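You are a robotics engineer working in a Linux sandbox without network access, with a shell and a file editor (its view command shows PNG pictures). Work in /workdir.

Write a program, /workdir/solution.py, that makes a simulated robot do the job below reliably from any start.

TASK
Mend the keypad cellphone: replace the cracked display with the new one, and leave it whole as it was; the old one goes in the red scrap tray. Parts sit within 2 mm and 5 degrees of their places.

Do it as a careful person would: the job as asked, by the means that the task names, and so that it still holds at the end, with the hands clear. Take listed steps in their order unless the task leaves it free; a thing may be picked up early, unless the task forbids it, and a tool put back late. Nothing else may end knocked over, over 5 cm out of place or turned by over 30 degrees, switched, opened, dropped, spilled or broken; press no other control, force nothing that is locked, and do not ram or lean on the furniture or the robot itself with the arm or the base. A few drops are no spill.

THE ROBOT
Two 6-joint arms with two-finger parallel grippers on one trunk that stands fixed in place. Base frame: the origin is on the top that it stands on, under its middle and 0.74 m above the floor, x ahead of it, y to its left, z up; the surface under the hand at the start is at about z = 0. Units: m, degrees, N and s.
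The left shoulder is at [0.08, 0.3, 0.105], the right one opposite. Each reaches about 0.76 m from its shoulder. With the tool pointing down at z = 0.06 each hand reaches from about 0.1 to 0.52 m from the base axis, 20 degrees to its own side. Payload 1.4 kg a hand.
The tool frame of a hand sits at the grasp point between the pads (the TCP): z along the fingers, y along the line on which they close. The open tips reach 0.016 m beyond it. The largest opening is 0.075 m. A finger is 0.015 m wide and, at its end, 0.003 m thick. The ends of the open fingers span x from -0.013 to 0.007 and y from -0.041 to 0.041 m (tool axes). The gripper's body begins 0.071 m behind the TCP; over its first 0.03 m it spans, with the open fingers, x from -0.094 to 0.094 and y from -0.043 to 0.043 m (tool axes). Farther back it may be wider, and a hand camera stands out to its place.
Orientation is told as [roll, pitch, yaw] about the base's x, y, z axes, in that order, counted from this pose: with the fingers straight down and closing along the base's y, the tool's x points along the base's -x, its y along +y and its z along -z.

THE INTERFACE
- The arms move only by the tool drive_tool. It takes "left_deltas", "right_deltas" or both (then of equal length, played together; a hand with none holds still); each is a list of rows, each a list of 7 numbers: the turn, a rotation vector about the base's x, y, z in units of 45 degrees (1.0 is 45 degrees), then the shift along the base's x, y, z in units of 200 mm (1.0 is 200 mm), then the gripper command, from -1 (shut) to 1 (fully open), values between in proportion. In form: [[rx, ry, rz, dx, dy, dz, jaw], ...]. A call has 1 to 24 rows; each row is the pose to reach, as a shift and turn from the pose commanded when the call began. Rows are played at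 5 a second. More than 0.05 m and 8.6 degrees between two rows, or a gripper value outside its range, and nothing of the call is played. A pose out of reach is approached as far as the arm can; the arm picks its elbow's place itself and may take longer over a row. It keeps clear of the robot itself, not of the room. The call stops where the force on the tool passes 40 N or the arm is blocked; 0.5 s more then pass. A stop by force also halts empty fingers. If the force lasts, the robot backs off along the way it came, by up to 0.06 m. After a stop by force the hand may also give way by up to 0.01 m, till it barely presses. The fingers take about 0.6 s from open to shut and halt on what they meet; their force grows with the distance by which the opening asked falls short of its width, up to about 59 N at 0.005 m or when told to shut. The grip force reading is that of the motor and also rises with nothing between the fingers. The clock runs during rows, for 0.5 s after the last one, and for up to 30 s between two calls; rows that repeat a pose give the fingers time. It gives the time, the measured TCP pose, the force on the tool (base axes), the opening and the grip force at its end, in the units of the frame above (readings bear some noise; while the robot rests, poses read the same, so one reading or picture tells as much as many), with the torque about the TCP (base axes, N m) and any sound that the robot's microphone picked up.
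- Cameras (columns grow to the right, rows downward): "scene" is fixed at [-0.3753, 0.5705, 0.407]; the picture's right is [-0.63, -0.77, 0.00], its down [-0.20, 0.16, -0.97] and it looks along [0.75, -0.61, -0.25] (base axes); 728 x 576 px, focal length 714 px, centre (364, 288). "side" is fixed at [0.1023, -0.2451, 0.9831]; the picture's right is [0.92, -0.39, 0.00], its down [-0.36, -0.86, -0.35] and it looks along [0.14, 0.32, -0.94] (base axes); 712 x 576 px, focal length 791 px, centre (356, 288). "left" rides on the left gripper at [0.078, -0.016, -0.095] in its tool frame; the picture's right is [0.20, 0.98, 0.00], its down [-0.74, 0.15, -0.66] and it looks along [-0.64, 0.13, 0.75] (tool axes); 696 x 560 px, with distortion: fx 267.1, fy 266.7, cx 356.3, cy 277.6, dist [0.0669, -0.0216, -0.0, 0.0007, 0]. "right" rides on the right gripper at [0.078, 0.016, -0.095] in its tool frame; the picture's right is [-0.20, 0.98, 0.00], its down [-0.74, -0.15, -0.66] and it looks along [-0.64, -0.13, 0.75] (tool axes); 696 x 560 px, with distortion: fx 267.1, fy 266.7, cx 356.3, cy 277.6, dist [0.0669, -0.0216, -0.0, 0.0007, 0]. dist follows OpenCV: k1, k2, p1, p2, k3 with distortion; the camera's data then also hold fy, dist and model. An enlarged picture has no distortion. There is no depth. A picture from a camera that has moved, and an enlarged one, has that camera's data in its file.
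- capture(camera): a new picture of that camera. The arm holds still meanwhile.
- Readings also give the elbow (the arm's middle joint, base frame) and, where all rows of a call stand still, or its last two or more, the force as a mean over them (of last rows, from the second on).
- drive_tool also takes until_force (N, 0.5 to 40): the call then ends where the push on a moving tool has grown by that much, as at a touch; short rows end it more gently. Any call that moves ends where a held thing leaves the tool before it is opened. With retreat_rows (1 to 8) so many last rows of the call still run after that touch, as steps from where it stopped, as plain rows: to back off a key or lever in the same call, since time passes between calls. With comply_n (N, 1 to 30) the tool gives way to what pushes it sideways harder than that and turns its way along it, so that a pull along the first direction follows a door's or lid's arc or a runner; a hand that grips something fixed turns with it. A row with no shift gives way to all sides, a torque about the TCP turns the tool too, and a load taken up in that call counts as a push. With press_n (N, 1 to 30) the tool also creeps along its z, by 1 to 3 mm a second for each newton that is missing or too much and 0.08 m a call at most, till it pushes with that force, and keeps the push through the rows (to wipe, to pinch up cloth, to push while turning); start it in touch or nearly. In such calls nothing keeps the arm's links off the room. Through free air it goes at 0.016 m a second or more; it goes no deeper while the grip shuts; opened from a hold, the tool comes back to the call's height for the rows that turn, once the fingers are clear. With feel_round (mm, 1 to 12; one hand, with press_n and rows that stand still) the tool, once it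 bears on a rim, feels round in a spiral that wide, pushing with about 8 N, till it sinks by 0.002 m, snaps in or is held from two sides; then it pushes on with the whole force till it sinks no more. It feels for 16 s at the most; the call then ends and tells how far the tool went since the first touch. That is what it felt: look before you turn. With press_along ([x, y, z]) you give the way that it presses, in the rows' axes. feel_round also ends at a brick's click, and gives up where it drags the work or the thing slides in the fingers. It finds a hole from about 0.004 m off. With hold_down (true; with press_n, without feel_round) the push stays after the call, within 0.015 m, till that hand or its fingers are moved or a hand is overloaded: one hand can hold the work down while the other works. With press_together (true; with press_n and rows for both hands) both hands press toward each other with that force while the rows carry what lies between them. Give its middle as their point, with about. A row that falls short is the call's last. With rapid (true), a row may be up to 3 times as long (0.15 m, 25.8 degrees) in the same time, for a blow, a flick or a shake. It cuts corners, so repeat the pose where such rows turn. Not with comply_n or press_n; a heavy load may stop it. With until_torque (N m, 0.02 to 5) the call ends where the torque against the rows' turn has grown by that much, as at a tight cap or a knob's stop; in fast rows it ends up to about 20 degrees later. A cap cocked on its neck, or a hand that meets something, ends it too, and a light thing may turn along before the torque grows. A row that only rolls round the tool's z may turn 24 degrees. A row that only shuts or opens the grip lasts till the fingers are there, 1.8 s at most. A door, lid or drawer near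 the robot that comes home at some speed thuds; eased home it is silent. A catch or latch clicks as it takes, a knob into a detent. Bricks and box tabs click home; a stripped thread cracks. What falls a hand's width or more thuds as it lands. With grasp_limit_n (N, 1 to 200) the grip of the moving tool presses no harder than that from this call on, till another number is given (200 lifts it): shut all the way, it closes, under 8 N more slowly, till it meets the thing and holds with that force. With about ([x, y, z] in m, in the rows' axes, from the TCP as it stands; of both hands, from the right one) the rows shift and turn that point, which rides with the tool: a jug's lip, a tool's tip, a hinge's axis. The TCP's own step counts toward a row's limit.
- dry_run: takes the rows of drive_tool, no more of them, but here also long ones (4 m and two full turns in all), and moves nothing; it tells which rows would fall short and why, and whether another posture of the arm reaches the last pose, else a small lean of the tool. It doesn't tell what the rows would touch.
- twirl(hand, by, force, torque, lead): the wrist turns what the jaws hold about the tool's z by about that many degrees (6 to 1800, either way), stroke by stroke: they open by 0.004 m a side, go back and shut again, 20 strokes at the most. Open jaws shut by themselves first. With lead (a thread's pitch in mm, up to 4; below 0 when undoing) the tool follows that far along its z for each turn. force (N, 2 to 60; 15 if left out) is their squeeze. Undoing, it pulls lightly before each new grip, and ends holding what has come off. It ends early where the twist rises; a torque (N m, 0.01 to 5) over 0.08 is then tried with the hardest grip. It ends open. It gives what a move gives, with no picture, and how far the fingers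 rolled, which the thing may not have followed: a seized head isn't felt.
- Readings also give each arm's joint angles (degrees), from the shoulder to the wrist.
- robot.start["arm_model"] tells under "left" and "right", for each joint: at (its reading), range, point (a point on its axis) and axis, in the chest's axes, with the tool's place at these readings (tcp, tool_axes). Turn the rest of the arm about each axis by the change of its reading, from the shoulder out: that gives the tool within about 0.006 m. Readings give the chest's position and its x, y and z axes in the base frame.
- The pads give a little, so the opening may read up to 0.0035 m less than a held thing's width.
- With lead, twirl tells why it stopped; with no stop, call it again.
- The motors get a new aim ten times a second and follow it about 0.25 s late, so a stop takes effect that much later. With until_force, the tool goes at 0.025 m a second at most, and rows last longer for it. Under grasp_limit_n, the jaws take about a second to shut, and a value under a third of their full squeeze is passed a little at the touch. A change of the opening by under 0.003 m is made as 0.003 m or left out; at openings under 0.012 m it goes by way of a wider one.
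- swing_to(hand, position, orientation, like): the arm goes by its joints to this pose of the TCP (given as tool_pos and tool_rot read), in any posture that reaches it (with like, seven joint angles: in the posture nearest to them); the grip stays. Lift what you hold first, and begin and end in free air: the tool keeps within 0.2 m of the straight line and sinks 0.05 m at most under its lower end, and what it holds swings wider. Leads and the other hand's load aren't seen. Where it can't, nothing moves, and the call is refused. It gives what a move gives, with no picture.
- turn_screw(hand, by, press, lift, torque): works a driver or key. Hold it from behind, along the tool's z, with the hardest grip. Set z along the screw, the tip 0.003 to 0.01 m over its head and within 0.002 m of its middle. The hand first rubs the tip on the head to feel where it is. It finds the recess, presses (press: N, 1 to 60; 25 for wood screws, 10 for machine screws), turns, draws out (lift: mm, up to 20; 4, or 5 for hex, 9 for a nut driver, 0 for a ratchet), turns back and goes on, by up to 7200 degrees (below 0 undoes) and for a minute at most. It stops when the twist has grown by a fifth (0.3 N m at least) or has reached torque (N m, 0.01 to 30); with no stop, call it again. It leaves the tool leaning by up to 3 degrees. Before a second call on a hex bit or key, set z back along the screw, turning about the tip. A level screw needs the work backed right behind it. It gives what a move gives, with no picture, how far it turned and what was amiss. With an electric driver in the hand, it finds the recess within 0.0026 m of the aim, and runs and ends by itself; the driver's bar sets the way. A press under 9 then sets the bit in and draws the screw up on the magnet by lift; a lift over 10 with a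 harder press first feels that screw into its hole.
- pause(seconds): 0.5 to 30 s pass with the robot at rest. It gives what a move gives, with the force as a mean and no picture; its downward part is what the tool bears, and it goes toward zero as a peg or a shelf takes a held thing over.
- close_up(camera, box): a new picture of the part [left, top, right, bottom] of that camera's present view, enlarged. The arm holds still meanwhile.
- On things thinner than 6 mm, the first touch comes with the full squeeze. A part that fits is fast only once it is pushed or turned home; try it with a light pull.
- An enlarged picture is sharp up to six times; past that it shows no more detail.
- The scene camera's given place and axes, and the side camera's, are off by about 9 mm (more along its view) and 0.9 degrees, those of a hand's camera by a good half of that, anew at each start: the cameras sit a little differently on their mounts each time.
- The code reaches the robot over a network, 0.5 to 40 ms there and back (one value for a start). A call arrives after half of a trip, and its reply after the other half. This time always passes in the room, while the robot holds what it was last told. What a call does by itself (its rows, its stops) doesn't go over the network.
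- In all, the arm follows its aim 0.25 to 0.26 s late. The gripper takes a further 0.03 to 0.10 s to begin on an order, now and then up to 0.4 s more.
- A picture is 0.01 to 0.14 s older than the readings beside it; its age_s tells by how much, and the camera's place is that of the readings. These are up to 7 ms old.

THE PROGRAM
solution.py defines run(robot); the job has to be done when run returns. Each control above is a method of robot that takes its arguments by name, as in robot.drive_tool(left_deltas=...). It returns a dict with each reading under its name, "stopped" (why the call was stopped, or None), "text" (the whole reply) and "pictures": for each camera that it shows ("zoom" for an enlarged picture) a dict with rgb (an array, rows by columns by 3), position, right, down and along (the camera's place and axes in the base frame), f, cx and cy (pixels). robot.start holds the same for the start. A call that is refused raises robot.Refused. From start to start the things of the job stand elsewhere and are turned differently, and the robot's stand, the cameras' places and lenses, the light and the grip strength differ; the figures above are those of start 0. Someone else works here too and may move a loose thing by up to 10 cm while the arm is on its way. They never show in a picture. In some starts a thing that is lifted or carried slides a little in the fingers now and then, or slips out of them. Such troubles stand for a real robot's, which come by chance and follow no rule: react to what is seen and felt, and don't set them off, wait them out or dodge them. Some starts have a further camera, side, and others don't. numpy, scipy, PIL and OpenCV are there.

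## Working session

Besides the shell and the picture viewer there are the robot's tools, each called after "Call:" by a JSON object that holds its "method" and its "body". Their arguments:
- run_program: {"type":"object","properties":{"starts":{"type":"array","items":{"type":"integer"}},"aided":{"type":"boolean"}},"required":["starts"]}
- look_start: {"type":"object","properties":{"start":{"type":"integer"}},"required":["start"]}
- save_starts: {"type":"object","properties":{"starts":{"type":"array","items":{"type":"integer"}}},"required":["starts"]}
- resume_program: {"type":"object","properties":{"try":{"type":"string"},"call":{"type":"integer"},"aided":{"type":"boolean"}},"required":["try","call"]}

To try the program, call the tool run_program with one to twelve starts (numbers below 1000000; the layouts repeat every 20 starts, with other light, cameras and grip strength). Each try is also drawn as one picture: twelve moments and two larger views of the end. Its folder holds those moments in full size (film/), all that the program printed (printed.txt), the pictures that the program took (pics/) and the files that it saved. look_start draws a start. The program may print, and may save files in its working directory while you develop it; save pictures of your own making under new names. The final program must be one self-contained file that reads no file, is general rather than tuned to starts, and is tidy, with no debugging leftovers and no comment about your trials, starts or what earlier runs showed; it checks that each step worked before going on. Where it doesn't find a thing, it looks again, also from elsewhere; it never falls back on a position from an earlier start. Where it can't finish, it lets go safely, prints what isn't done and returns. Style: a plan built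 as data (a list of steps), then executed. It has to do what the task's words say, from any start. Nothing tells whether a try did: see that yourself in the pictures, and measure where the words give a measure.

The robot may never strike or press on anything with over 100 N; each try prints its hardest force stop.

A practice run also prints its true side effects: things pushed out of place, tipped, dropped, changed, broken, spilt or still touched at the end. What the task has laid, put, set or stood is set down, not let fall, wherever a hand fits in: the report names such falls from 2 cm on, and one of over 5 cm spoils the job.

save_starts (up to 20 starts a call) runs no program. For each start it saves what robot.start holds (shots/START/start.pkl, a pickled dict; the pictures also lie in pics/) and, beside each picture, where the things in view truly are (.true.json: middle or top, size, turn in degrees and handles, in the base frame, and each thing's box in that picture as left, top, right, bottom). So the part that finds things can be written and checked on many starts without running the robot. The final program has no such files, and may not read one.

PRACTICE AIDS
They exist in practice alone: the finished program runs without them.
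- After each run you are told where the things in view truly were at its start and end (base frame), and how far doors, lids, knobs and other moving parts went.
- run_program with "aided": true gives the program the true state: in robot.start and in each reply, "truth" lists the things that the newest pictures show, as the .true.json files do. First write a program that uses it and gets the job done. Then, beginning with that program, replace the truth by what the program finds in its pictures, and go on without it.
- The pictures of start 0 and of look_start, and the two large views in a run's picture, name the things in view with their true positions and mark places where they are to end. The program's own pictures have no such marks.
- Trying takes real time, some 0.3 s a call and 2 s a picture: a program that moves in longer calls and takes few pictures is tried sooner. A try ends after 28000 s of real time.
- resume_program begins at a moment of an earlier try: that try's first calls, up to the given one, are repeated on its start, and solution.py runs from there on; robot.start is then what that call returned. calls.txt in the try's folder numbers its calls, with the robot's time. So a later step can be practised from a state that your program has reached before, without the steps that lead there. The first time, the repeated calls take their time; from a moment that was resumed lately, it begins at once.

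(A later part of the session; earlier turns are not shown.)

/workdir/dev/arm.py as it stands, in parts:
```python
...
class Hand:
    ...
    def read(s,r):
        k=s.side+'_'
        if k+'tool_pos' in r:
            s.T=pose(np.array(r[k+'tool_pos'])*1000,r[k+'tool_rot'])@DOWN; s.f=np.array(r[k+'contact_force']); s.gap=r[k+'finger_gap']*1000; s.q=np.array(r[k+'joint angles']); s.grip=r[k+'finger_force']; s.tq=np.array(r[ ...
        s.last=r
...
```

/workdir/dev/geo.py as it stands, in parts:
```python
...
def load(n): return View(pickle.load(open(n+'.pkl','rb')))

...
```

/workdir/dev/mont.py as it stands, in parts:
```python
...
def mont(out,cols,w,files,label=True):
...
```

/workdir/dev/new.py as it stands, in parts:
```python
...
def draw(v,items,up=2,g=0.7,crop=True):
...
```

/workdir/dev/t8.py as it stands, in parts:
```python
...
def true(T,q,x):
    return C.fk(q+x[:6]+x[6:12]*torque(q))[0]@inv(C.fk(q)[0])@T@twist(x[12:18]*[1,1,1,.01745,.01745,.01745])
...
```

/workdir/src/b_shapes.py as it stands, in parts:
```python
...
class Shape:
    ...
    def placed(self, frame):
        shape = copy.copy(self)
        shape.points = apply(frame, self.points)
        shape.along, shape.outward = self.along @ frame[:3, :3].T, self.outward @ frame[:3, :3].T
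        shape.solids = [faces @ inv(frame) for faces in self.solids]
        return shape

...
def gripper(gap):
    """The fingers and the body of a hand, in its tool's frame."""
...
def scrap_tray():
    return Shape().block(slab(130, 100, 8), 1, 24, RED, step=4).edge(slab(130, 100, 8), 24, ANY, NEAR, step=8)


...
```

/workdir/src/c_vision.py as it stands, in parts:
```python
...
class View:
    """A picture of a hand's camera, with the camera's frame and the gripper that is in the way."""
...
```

```bash
cd /workdir; ls runs; for d in 004 005 006 007 008; do ls runs/${d}_start6 | tr '\n' ' '; echo; done; cat dev/mont.py; ls runs/007_start6/*.png | head -40
```

```text
002_start6
003_start6
004_start6
005_start6
006_start6
007_start6
008_start6
009_start6
010_start0
010_start1
010_start10
010_start11
010_start12
010_start14
010_start16
010_start2
010_start3
010_start4
010_start7
010_start9
011_start13
011_start15
011_start17
011_start19
011_start5
011_start8
calls.txt film film.png fs0.pkl fs0.png fs1.pkl fs1.png fs2.pkl fs2.png j0.pkl j0.png j20.pkl j20.png j35.pkl j35.png j50.pkl j50.png j75.pkl j75.png pics printed.txt r0.pkl r0.png r1.pkl r1.png r2.pkl r2.png rs.pkl rs.png solution.py v0.pkl v0.png v1.pkl v1.png v2.pkl v2.png v3.pkl v3.png v4.pkl v4.png v5.pkl v5.png v6.pkl v6.png 
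cal_left.pkl cal_left.png calls.txt film film.png p02.pkl p02.png p03.pkl p03.png p04.pkl p04.png p05.pkl p05.png p06.pkl p06.png p07.pkl p07.png p08.pkl p08.png pics printed.txt s0.pkl s0.png s1.pkl s1.png s2.pkl s2.png solution.py 
b0.pkl b0.png b1.pkl b1.png b2.pkl b2.png b3.pkl b3.png b4.pkl b4.png b5.pkl b5.png b6.pkl b6.png bscene.pkl bscene.png bside.pkl bside.png calls.txt film film.png p01.pkl p01.png p02.pkl p02.png p03.pkl p03.png pics printed.txt solution.py 
c0.pkl c0.png c1.pkl c1.png c2.pkl c2.png c3.pkl c3.png c4.pkl c4.png c5.pkl c5.png calls.txt cscene.pkl cscene.png cside.pkl cside.png d0.pkl d0.png d1.pkl d1.png d2.pkl d2.png d3.pkl d3.png d4.pkl d4.png d5.pkl d5.png dscene.pkl dscene.png dside.pkl dside.png film film.png grab16.pkl grab16.png grab3.pkl grab3.png p01.pkl p01.png p02.pkl p02.png p03.pkl p03.png p04.pkl p04.png p05.pkl p05.png p06.pkl p06.png p07.pkl p07.png p14.pkl p14.png p15.pkl p15.png p16.pkl p16.png p17.pkl p17.png p18.pkl p18.png p19.pkl p19.png p20.pkl p20.png pics printed.txt solution.py 
calls.txt e0.pkl e0.png e1.pkl e1.png e2.pkl e2.png e3.pkl e3.png e4.pkl e4.png e5.pkl e5.png escene.pkl escene.png eside.pkl eside.png film film.png grab3.pkl grab3.png p01.pkl p01.png p02.pkl p02.png p03.pkl p03.png p04.pkl p04.png p05.pkl p05.png p06.pkl p06.png p07.pkl p07.png pics printed.txt solution.py 
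#!/usr/bin/env python3
# usage: mont.py out cols width files...
import sys,cv2,numpy as np,os
def mont(out,cols,w,files,label=True):
    ims=[]
    for f in files:
        im=cv2.imread(f if f.endswith('.png') else f+'.png') if isinstance(f,str) else f
        h=int(w*0.805); s=min(w/im.shape[1],h/im.shape[0])
        im=cv2.resize(im,None,fx=s,fy=s,interpolation=cv2.INTER_AREA if s<1 else cv2.INTER_CUBIC)
        c=np.zeros((h,w,3),np.uint8); c[:min(h,im.shape[0]),:min(w,im.shape[1])]=im[:h,:w]
        if isinstance(f,str) and label: cv2.putText(c,os.path.basename(f).replace('.png',''),(4,16),0,0.55,(0,255,255),2)
        ims.append(c)
    while len(ims)%cols: ims.append(np.zeros_like(ims[0]))
    cv2.imwrite(out,np.vstack([np.hstack(ims[i:i+cols]) for i in range(0,len(ims),cols)]))
if __name__=='__main__':
    out='/workdir/v/'+sys.argv[1]+'.png'
    if os.path.exists(out): os.remove(out)
    mont(out,int(sys.argv[2]),int(sys.argv[3]),sys.argv[4:])
runs/007_start6/c0.png
runs/007_start6/c1.png
runs/007_start6/c2.png
runs/007_start6/c3.png
runs/007_start6/c4.png
runs/007_start6/c5.png
runs/007_start6/cscene.png
runs/007_start6/cside.png
runs/007_start6/d0.png
runs/007_start6/d1.png
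runs/007_start6/d2.png
runs/007_start6/d3.png
runs/007_start6/d4.png
runs/007_start6/d5.png
runs/007_start6/dscene.png
runs/007_start6/dside.png
runs/007_start6/film.png
runs/007_start6/grab16.png
runs/007_start6/grab3.png
runs/007_start6/p01.png
runs/007_start6/p02.png
runs/007_start6/p03.png
runs/007_start6/p04.png
runs/007_start6/p05.png
runs/007_start6/p06.png
runs/007_start6/p07.png
runs/007_start6/p14.png
runs/007_start6/p15.png
runs/007_start6/p16.png
runs/007_start6/p17.png
runs/007_start6/p18.png
runs/007_start6/p19.png
runs/007_start6/p20.png
```

View /workdir/start0/pics/000_side.png

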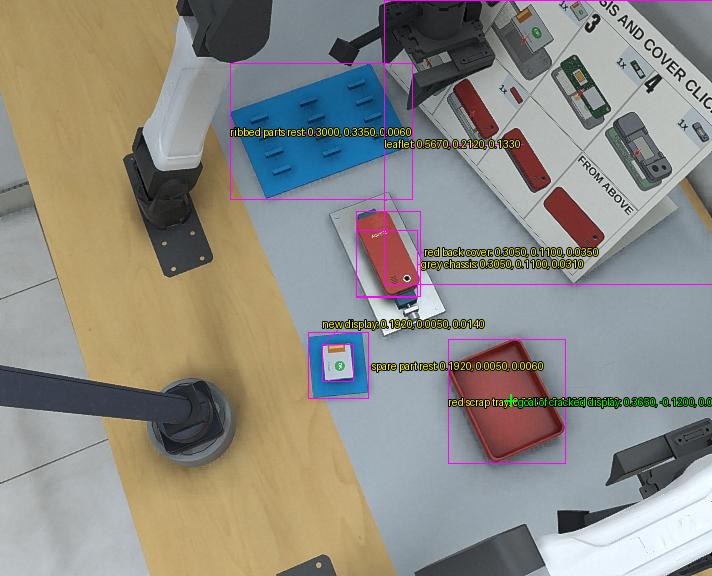

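```bash
cd /workdir; dev/mont.py a 3 520 runs/007_start6/p02 runs/007_start6/p03 runs/007_start6/p04 runs/007_start6/p15 runs/007_start6/p16 runs/007_start6/p17 runs/008_start6/p02 runs/008_start6/p03 runs/008_start6/p04 runs/008_start6/e0 runs/008_start6/e1 runs/008_start6/e3
```

```text
(no output)
```

View /workdir/v/a.png

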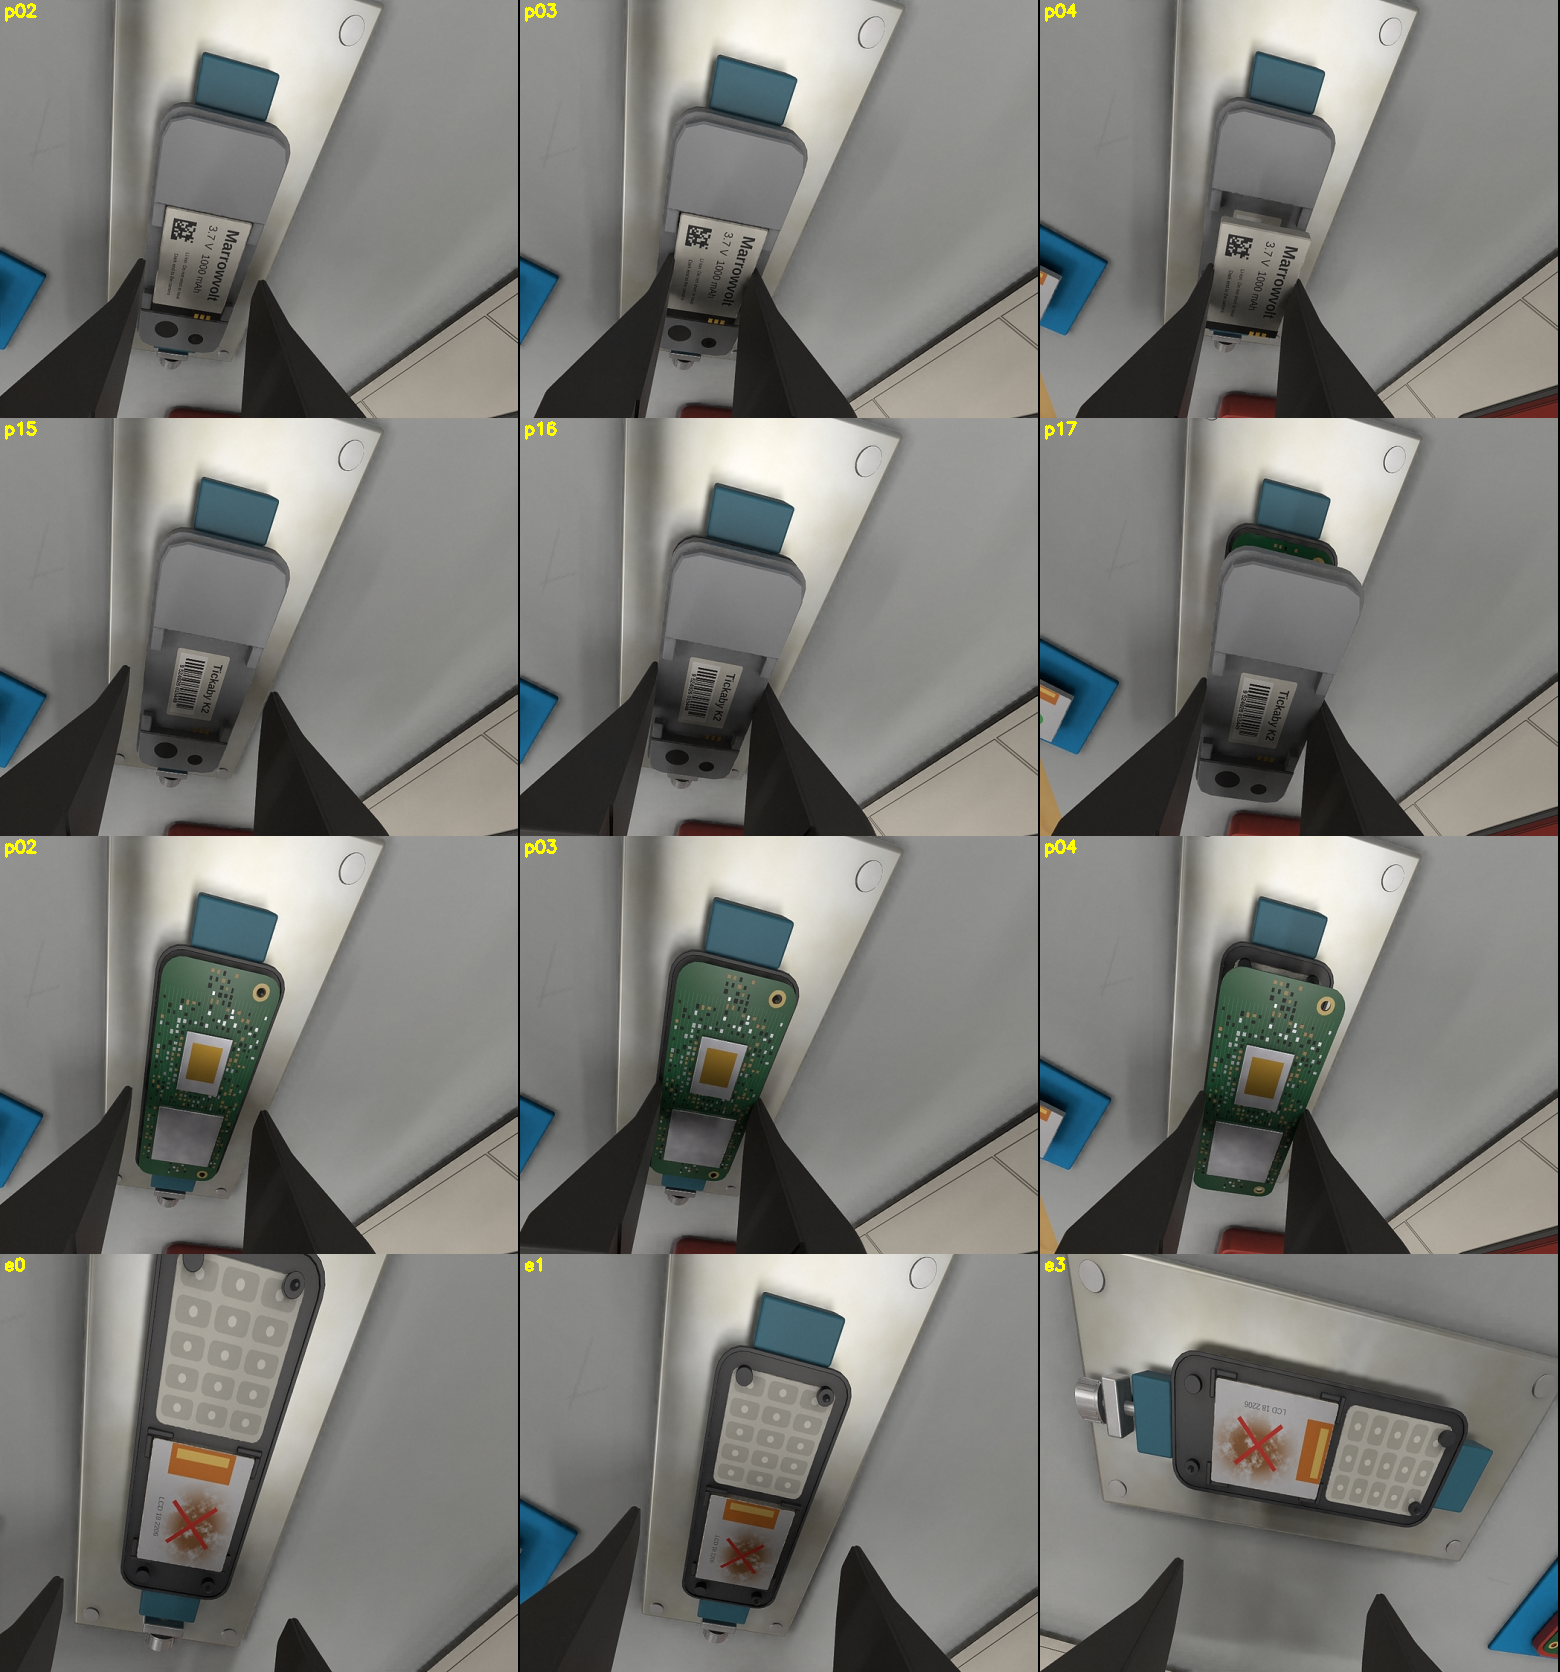

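```bash
cd /workdir; ls -lt dev /tmp/*.py | head -24; cat dev/t9.py; echo ------; cat dev/plot.py
```

```text
-rw-r--r-- 1 agent agent 1616 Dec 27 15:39 /tmp/a.py
-rw-r--r-- 1 agent agent 1460 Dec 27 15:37 /tmp/exp.py

dev:
total 92
-rw-r--r-- 1 agent agent  1875 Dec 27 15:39 new.py
-rw-r--r-- 1 agent agent  1044 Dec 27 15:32 t9.py
-rw-r--r-- 1 agent agent  1614 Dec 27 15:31 t8.py
-rw-r--r-- 1 agent agent  5533 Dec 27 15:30 t7.py
-rw-r--r-- 1 agent agent   613 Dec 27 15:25 env.py
-rw-r--r-- 1 agent agent  1083 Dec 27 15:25 plot.py
-rw-r--r-- 1 agent agent  1197 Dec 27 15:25 kin.py
-rw-r--r-- 1 agent agent  6772 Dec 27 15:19 arm.py
-rw-r--r-- 1 agent agent   984 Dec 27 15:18 t6.py
-rw-r--r-- 1 agent agent   763 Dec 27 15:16 t5.py
-rw-r--r-- 1 agent agent  1991 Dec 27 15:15 models.py
-rw-r--r-- 1 agent agent  1396 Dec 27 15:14 t4.py
-rwxr-xr-x 1 agent agent    79 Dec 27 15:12 mk.sh
-rw-r--r-- 1 agent agent 11151 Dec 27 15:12 geo.py
-rw-r--r-- 1 agent agent  1928 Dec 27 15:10 t3.py
-rw-r--r-- 1 agent agent  2288 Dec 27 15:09 t2.py
-rw-r--r-- 1 agent agent   924 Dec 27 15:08 t1.py
-rwxr-xr-x 1 agent agent   965 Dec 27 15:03 mont.py
-rw-r--r-- 1 agent agent  2160 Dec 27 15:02 base0.py
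exec(open('/workdir/dev/t8.py').read().split('def true')[0])
del D[20]
Ht=pose((355,160,-0.3),(0,0,-90))@c
np.set_printoptions(precision=2,suppress=True,linewidth=220)
A=[];B=[]
for T,q,O,pre in D:
    Tt=Ht@inv(O)@inv(MOUNT6); e=diff(Tt,T); J=C.fk(q)[1]; R=T[:3,:3]; t=torque(q)
    M=np.zeros((6,6)); M[:3,:3]=R; M[3:,3:]=R*.01745
    Bs=np.eye(6); Bs[3:,3:]*=.01745; Bs[:3,3:]=-np.cross(np.eye(3),T[:3,3]-[60,300,0]).T*.01745*-1
    S=np.diag([1,1,1,57.3,57.3,57.3])
    A.append(S@np.c_[J,J*t,J*np.tanh(t/.1),M,Bs]); B.append(S@e)
A=np.vstack(A);B=np.concatenate(B)
z=[1e-4]*6
for name,sig in (('off+mount',[3]*6+z+z+[8,8,8,3,3,3]+z),('off+sag+mount',[3]*6+[.3,.5,.5,3,3,3]+z+[8,8,8,3,3,3]+z),('off+lash+mount',[3]*6+z+[1]*6+[8,8,8,3,3,3]+z),('off+sag+lash+mount',[3]*6+[.3,.5,.5,3,3,3]+[1]*6+[8,8,8,3,3,3]+z),('all',[3]*6+[.3,.5,.5,3,3,3]+[1]*6+[8,8,8,3,3,3]+[8,8,8,2,2,2])):
    sig=np.array(sig); x=np.linalg.solve(A.T@A/.09+np.diag(1/sig**2),A.T@B/.09); r=(B-A@x).reshape(-1,6)
    print(name,r.std(0)); print(x.reshape(-1,6))
print(r)
------
def plot(series,w=600,h=260,title='',xy=False):
    im=np.full((h,w,3),255,np.uint8); cols=[(200,0,0),(0,0,220),(0,150,0),(200,0,200),(0,150,200),(0,0,0)]
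    S=[(np.asarray(s[0],float),np.asarray(s[1],float)) if xy else (np.arange(len(s)),np.asarray(s,float)) for s in series]
    x0=min(s[0].min() for s in S); x1=max(s[0].max() for s in S); y0=min(s[1].min() for s in S); y1=max(s[1].max() for s in S)+1e-9
    for t in np.linspace(0,1,5):
        y=int(h-12-t*(h-34)); cv2.line(im,(45,y),(w,y),(225,225,225),1); cv2.putText(im,f'{y0+t*(y1-y0):.2f}',(0,y+4),0,.38,(0,0,0),1)
    for c,(x,y) in zip(cols,S):
        p=np.c_[48+(x-x0)/(x1-x0+1e-9)*(w-55),h-12-(y-y0)/(y1-y0)*(h-34)].astype(int)
        cv2.polylines(im,[p],False,c,1,cv2.LINE_AA)
        for q in p: cv2.circle(im,tuple(int(a) for a in q),2,c,-1)
    cv2.putText(im,f'{title} x:{x0:.2f}..{x1:.2f}',(50,13),0,.45,(0,0,0),1); return im
def sheet(ims,cols,out='/workdir/v/a.png'):
    while len(ims)%cols: ims.append(ims[0]*0)
    cv2.imwrite(out,np.vstack([np.hstack(ims[i:i+cols]) for i in range(0,len(ims),cols)]))
```

```bash
cd /workdir; cat /tmp/a.py; python3 - <<'E'
import sys; sys.path.insert(0,'dev')
exec(open('dev/new.py').read())
import json
for f in sorted(glob.glob('shots/*/pics/*scene.true.json'),key=lambda s:int(s.split('/')[1]))[:20]:
    t=json.load(open(f)); 
    t=t if isinstance(t,list) else t.get('things',t)
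    d={x['name']:x for x in t}
    def p(n): 
        x=d.get(n); 
        return None if x is None else (np.round(np.array(x.get('middle',x.get('top')))[:2]*1000).astype(int).tolist(), x.get('turn'))
    print(f.split('/')[1],p('red back cover'),p('new display'),p('leaflet'))
print(d['red scrap tray'],d['spare part rest'],d['leaflet'])
E
```

```text
exec(open('/workdir/dev/new.py').read())
import os
S=dict(phone=(vice()+cover().placed(pose(z=31.2))+chassis().placed(pose(z=24.1)),'red back cover',0),rest=(ribbed_rest(),'ribbed parts rest',0),spare=(display(True).placed(pose(z=12))+spare_rest(),'new display',0),tray=(scrap_tray(),'red scrap tray',0))
out=[];ims=[]
for d in sorted(glob.glob('runs/01[01]_*')):
  for side in ('left','right'):
    z=pickle.load(open(f'{d}/{side}_cal.pkl','rb')); v=View(z,z['T']@z['mount']); f=v.track(gripper(z['gap']),z['T'],(6,6,6,.4,.4,.4),within=9); mount=inv(f.frame)@v.camera
    tr={t['name']:t for t in z['truth']}; line=f'{d[5:]:12s}{side[0]} cal {f.share:.2f}'
    for name,(sh,tn,_) in S.items():
        if side=='right' and name not in('tray','spare') or side=='left' and name=='tray': continue
        t=tr[tn]; G=pose(*np.array(t['centre'][:2])*1000,yaw=t['yaw']); res=[]
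        for p in sorted(glob.glob(f'{d}/{side}_s?.pkl')):
            z=pickle.load(open(p,'rb')); v=View(z,z['T']@mount,gripper(z['gap']).placed(z['T']))
            if len(v.visible(sh,G))<len(sh.points)*.2: continue
            f=v.search(sh,G,50,np.arange(-12,13,4),2.5,(8,8,8,4,4,6),count=3); res.append((f.share*f.count,f,v)); out.append((p,name,G,f,mount))
        if res:
            _,f,v=max(res,key=lambda r:r[0]); e=offset(f.frame,G); line+=f' |{name} {f.share:.2f} {f.count:3d} '+' '.join(f'{x:5.1f}' for x in e)
            if d[-2:] in('t5','13'): ims.append(draw(v,[(sh,f.frame)],up=3))
    print(line)
pickle.dump([(p,n,G,f.frame,f.share,f.count,m) for p,n,G,f,m in out],open('v/survey.pkl','wb')); mont('v/a.png',5,390,ims)Traceback (most recent call last):
  File "<stdin>", line 11, in <module>
  File "<stdin>", line 10, in p
IndexError: too many indices for array: array is 0-dimensional, but 1 were indexed
```

```bash
cd /workdir; python3 - <<'E'
import sys; sys.path.insert(0,'dev')
exec(open('dev/new.py').read())
import json
for f in sorted(glob.glob('shots/*/pics/*scene.true.json'),key=lambda s:int(s.split('/')[1]))[:20]:
    t=json.load(open(f)); 
    t=t if isinstance(t,list) else t.get('things',t)
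    d={x['name']:x for x in t}
    def p(n): 
        x=d.get(n); 
        return None if x is None else (np.round(np.array(x['centre'])[:2]*1000).astype(int).tolist(), round(x.get('yaw',0)))
    print(f.split('/')[1],p('red back cover'),p('new display'),p('leaflet'))
print(d['red scrap tray'],d['spare part rest'],d['leaflet'])
ims=[]
for d in ('010_start0','010_start2','011_start13'):
    for s in ('left_s1','left_s3','right_s1'):
        z=pickle.load(open(f'runs/{d}/{s}.pkl','rb')); ims.append(z['rgb'][:,:,::-1].copy())
mont('v/a.png',3,600,ims)
E
```

```text
0 ([305, 110], -90) ([192, 5], -107) ([567, 212], -77)
1 ([255, 210], -90) ([132, 17], -120) ([528, 156], -80)
2 ([355, 10], -90) ([167, -149], -127) ([579, 100], -91)
3 ([355, 160], -90) ([175, 39], -109) ([627, 99], -101)
4 ([255, 110], -90) ([124, 1], -91) ([543, 197], -92)
5 ([355, 10], -90) ([183, -111], -90) ([594, 21], -95)
6 ([355, 160], -90) ([227, 94], -116) ([625, 124], -104)
7 ([355, 60], -90) ([203, -103], -60) ([648, 113], -92)
8 ([305, 110], -90) ([204, -1], -81) ([584, 20], -77)
9 ([355, 210], -90) ([191, 83], -65) ([641, 190], -87)
10 ([305, 60], -90) ([184, -141], -119) ([558, 136], -91)
11 ([355, 10], -90) ([285, -150], -76) ([606, 131], -98)
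12 ([255, 60], -90) ([134, -21], -54) ([488, 45], -92)
13 ([255, 110], -90) ([136, 44], -101) ([545, 200], -92)
14 ([355, 110], -90) ([232, -67], -75) ([634, 42], -88)
15 ([305, 110], -90) ([184, 37], -120) ([565, 158], -96)
16 ([305, 60], -90) ([121, -26], -69) ([606, 95], -86)
17 ([305, 60], -90) ([189, -57], -116) ([570, 9], -92)
18 ([355, 10], -90) ([215, -77], -62) ([630, -63], -81)
19 ([355, 110], -90) ([236, 5], -111) ([627, 161], -89)
{'name': 'red scrap tray', 'centre': [0.415, -0.12, 0.013], 'size': [0.13, 0.1, 0.025], 'yaw': -90.0, 'tilt': 0, 'foot_top_z': [0.0, 0.025], 'box': [488, 420, 618, 494]} {'name': 'spare part rest', 'centre': [0.236, 0.005, 0.006], 'size': [0.08, 0.07, 0.012], 'yaw': -111.0, 'tilt': 0, 'foot_top_z': [0.0, 0.012], 'box': [324, 404, 405, 437]} {'name': 'leaflet', 'centre': [0.627, 0.161, 0.133], 'size': [0.42, 0.193, 0.265], 'yaw': -89.0, 'tilt': 0, 'foot_top_z': [0.0, 0.265], 'box': [548, 195, 728, 440]}Traceback (most recent call last):
  File "<stdin>", line 16, in <module>
FileNotFoundError: [Errno 2] No such file or directory: 'runs/010_start0/right_s1.pkl'
```

View /workdir/v/a.png

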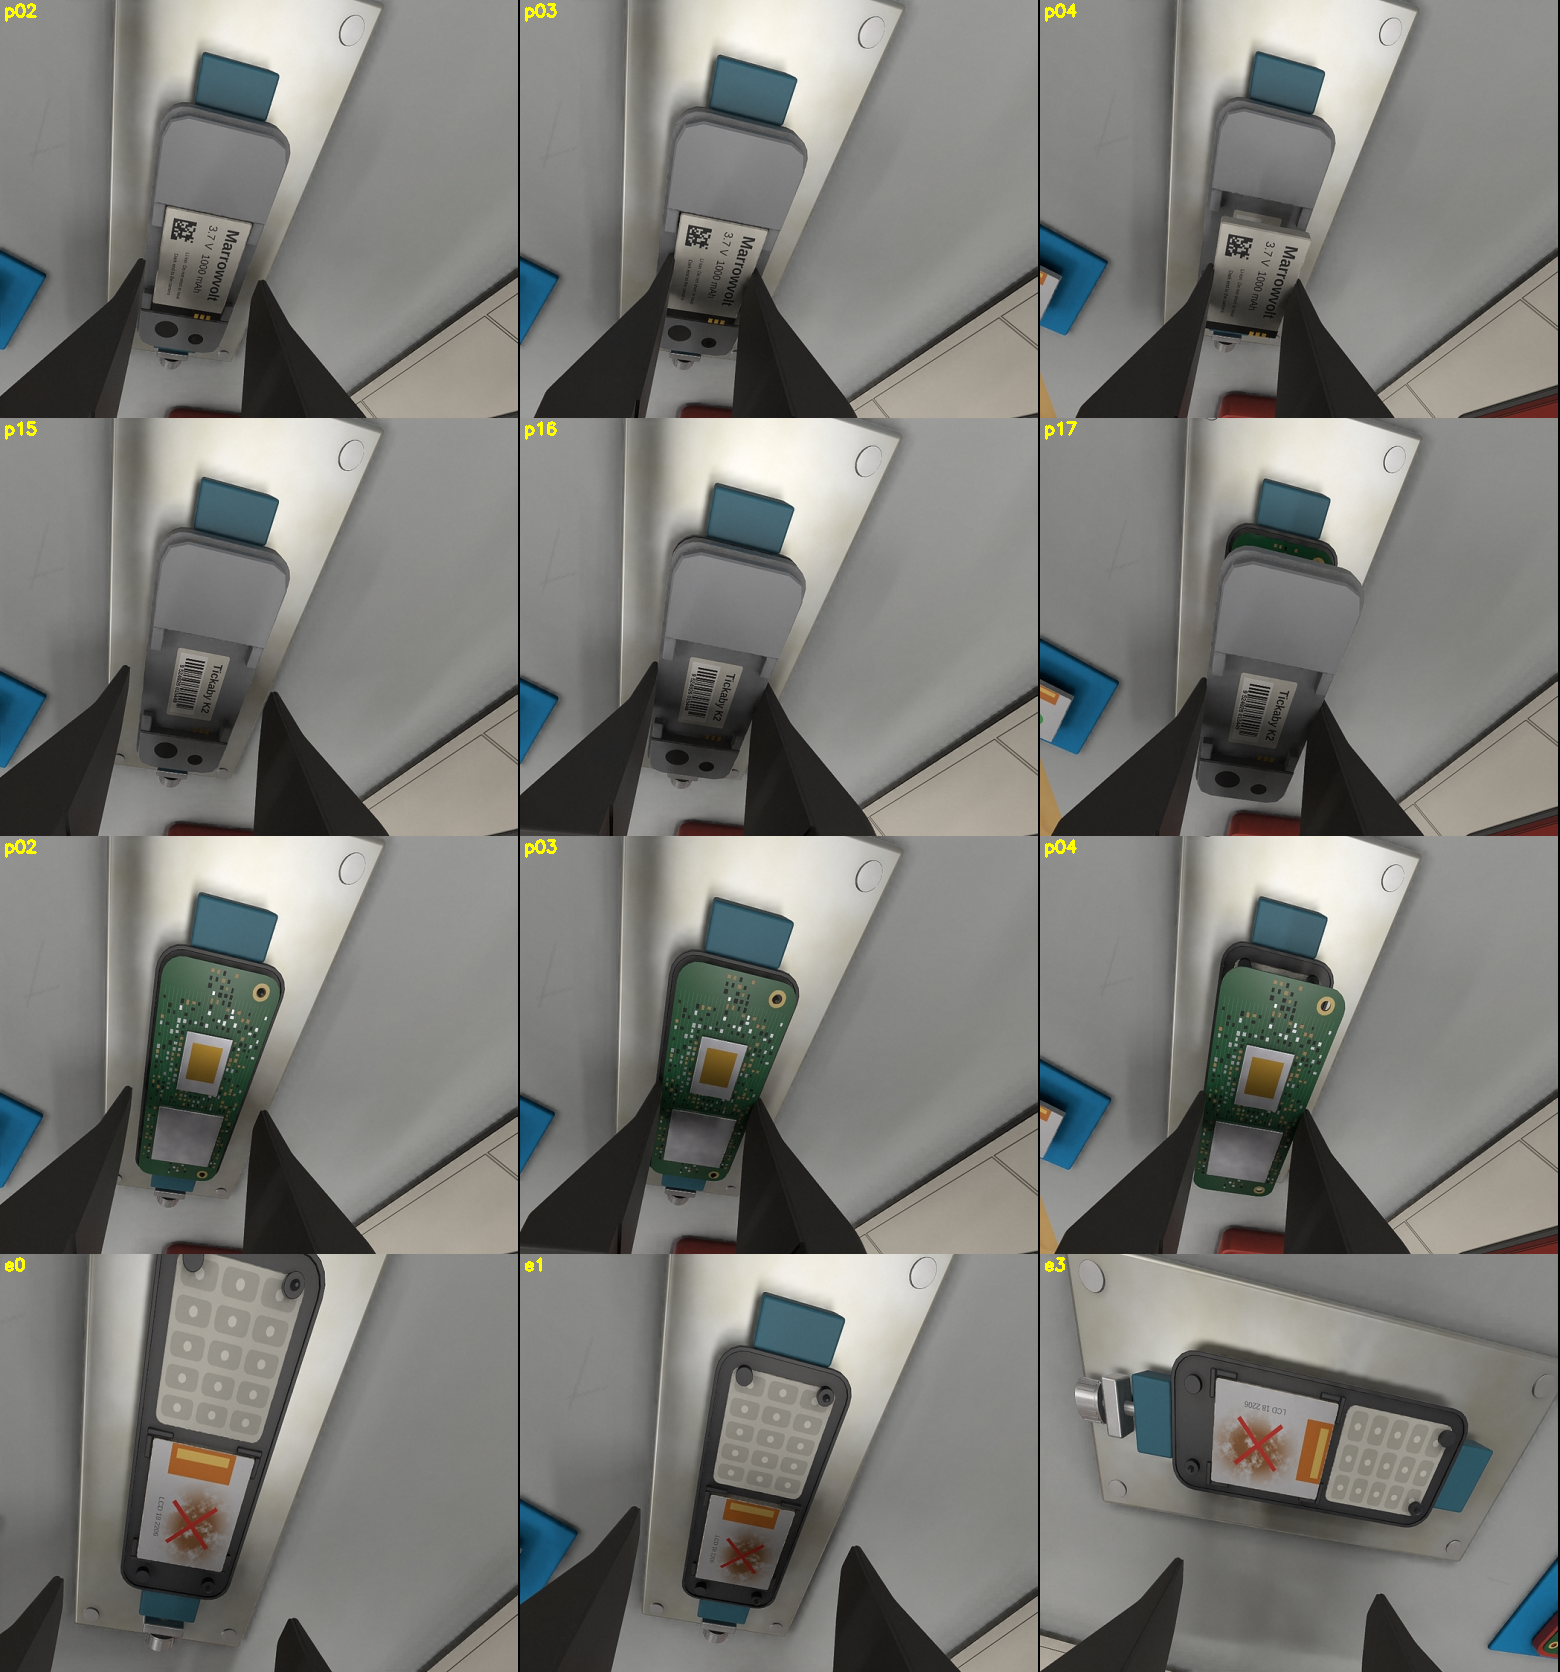

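```bash
cd /workdir; ls runs/010_start0 runs/010_start2 runs/011_start13 | tr '\n' ' '; rm v/a.png; python3 - <<'E'
exec(open('dev/new.py').read())
ims=[]
for d in ('011_start5','011_start13'):
    for s in ('left_s1','left_s2','left_s3','right_s1'):
        z=pickle.load(open(f'runs/{d}/{s}.pkl','rb')); ims.append(z['rgb'][:,:,::-1].copy())
mont('v/a.png',4,420,ims)
E
```

```text
runs/010_start0: calls.txt film film.png left_cal.pkl left_s0.pkl left_s1.pkl left_s2.pkl left_s3.pkl pics printed.txt right_cal.pkl right_s0.pkl solution.py  runs/010_start2: calls.txt film film.png left_cal.pkl left_s0.pkl left_s1.pkl left_s2.pkl left_s3.pkl pics printed.txt right_cal.pkl right_s0.pkl solution.py  runs/011_start13: calls.txt film film.png left_cal.pkl left_s0.pkl left_s1.pkl left_s2.pkl left_s3.pkl pics printed.txt right_cal.pkl right_s0.pkl right_s1.pkl right_s2.pkl solution.py 
```

View /workdir/v/a.png

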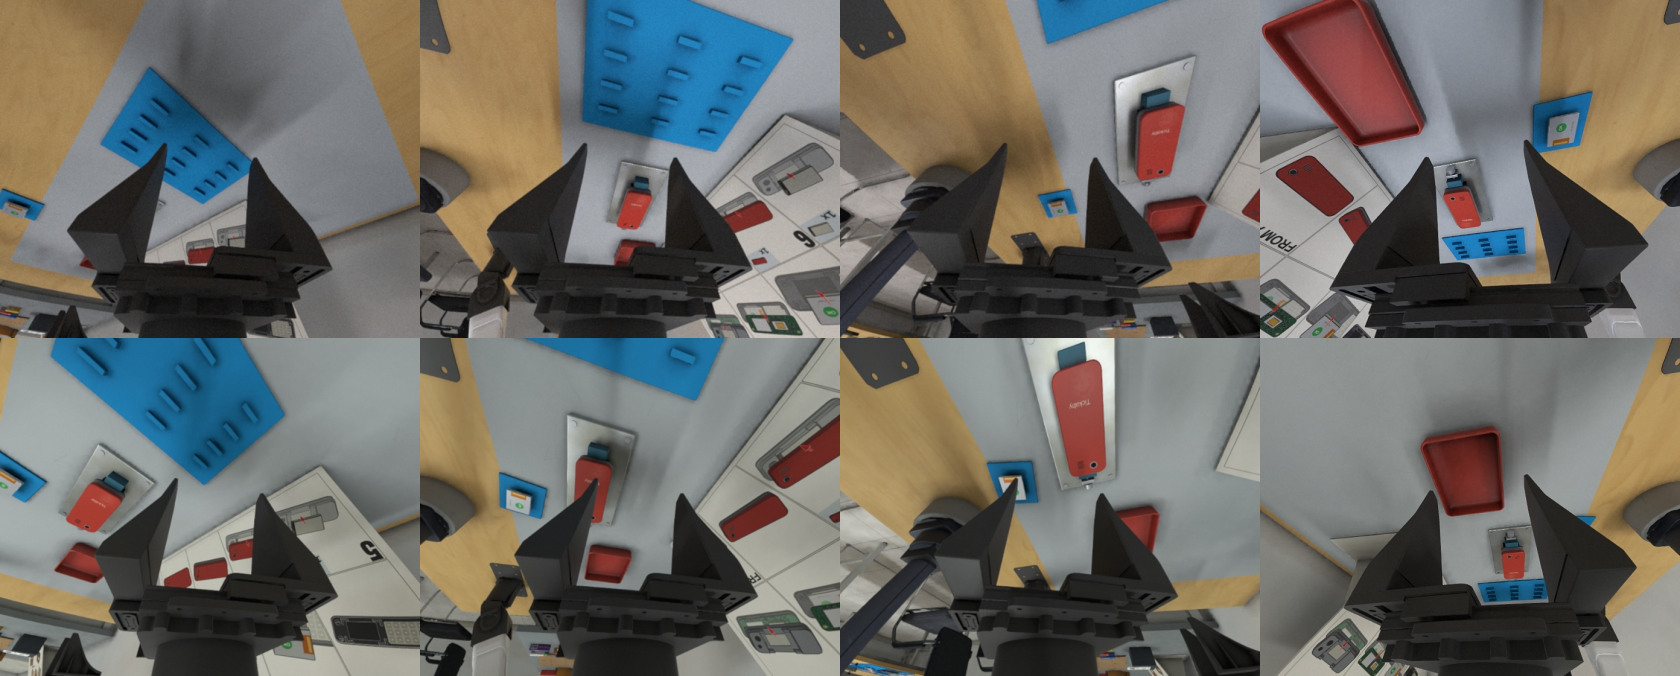

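```bash
cd /workdir; df -h . | tail -1; du -sh runs; ls runs/011_start5/pics | head -8; cat runs/011_start5/pics/$(ls runs/011_start5/pics | grep json | sed -n 5p); echo; head -c 900 runs/011_start5/calls.txt; python3 - <<'E'
exec(open('dev/new.py').read())
S=pickle.load(open('v/survey.pkl','rb'))
ims=[]
for p,n,G,F,sh,c,m in S:
    if n in('tray',) and sh>.8 and c>150 and len(ims)<4:
        z=pickle.load(open(p,'rb')); v=View(z,z['T']@m,gripper(z['gap']).placed(z['T'])); ims.append(draw(v,[(scrap_tray(),F)],up=4))
for d,p in (('005','p03'),('005','p05'),('005','p08'),('004','v0')):
    z=pickle.load(open(f'runs/{d}_start6/{p}.pkl','rb')); ims.append(z['rgb'][:,:,::-1].copy())
mont('v/a.png',4,450,ims)
E
```

```text
/dev/vda        252G  2.4G   79G   3% /
572M	runs
000_left.json
000_left.png
000_right.json
000_right.png
000_scene.json
000_scene.png
000_side.json
000_side.png
{"position": [0.2533, 0.2841, 0.2256], "right": [-0.2079, 0.9782, -0.0052], "down": [0.742, 0.1612, 0.6507], "along": [0.6374, 0.1314, -0.7593], "f": 673.3, "cx": 351.4, "cy": 281.1, "age_s": 0.037}
1 1.6 s drive_tool
2 1.6 s close_up
3 4.0 s drive_tool
4 4.0 s capture
5 6.4 s drive_tool
6 6.5 s capture
7 8.6 s drive_tool
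8 8.7 s capture
9 10.8 s drive_tool
10 10.9 s capture
11 14.6 s drive_tool
12 16.2 s drive_tool
13 16.2 s close_up
14 20.0 s drive_tool
15 20.0 s capture
16 22.2 s drive_tool
17 22.2 s capture
18 24.2 s drive_tool
19 24.2 s capture
20 27.8 s drive_tool
```

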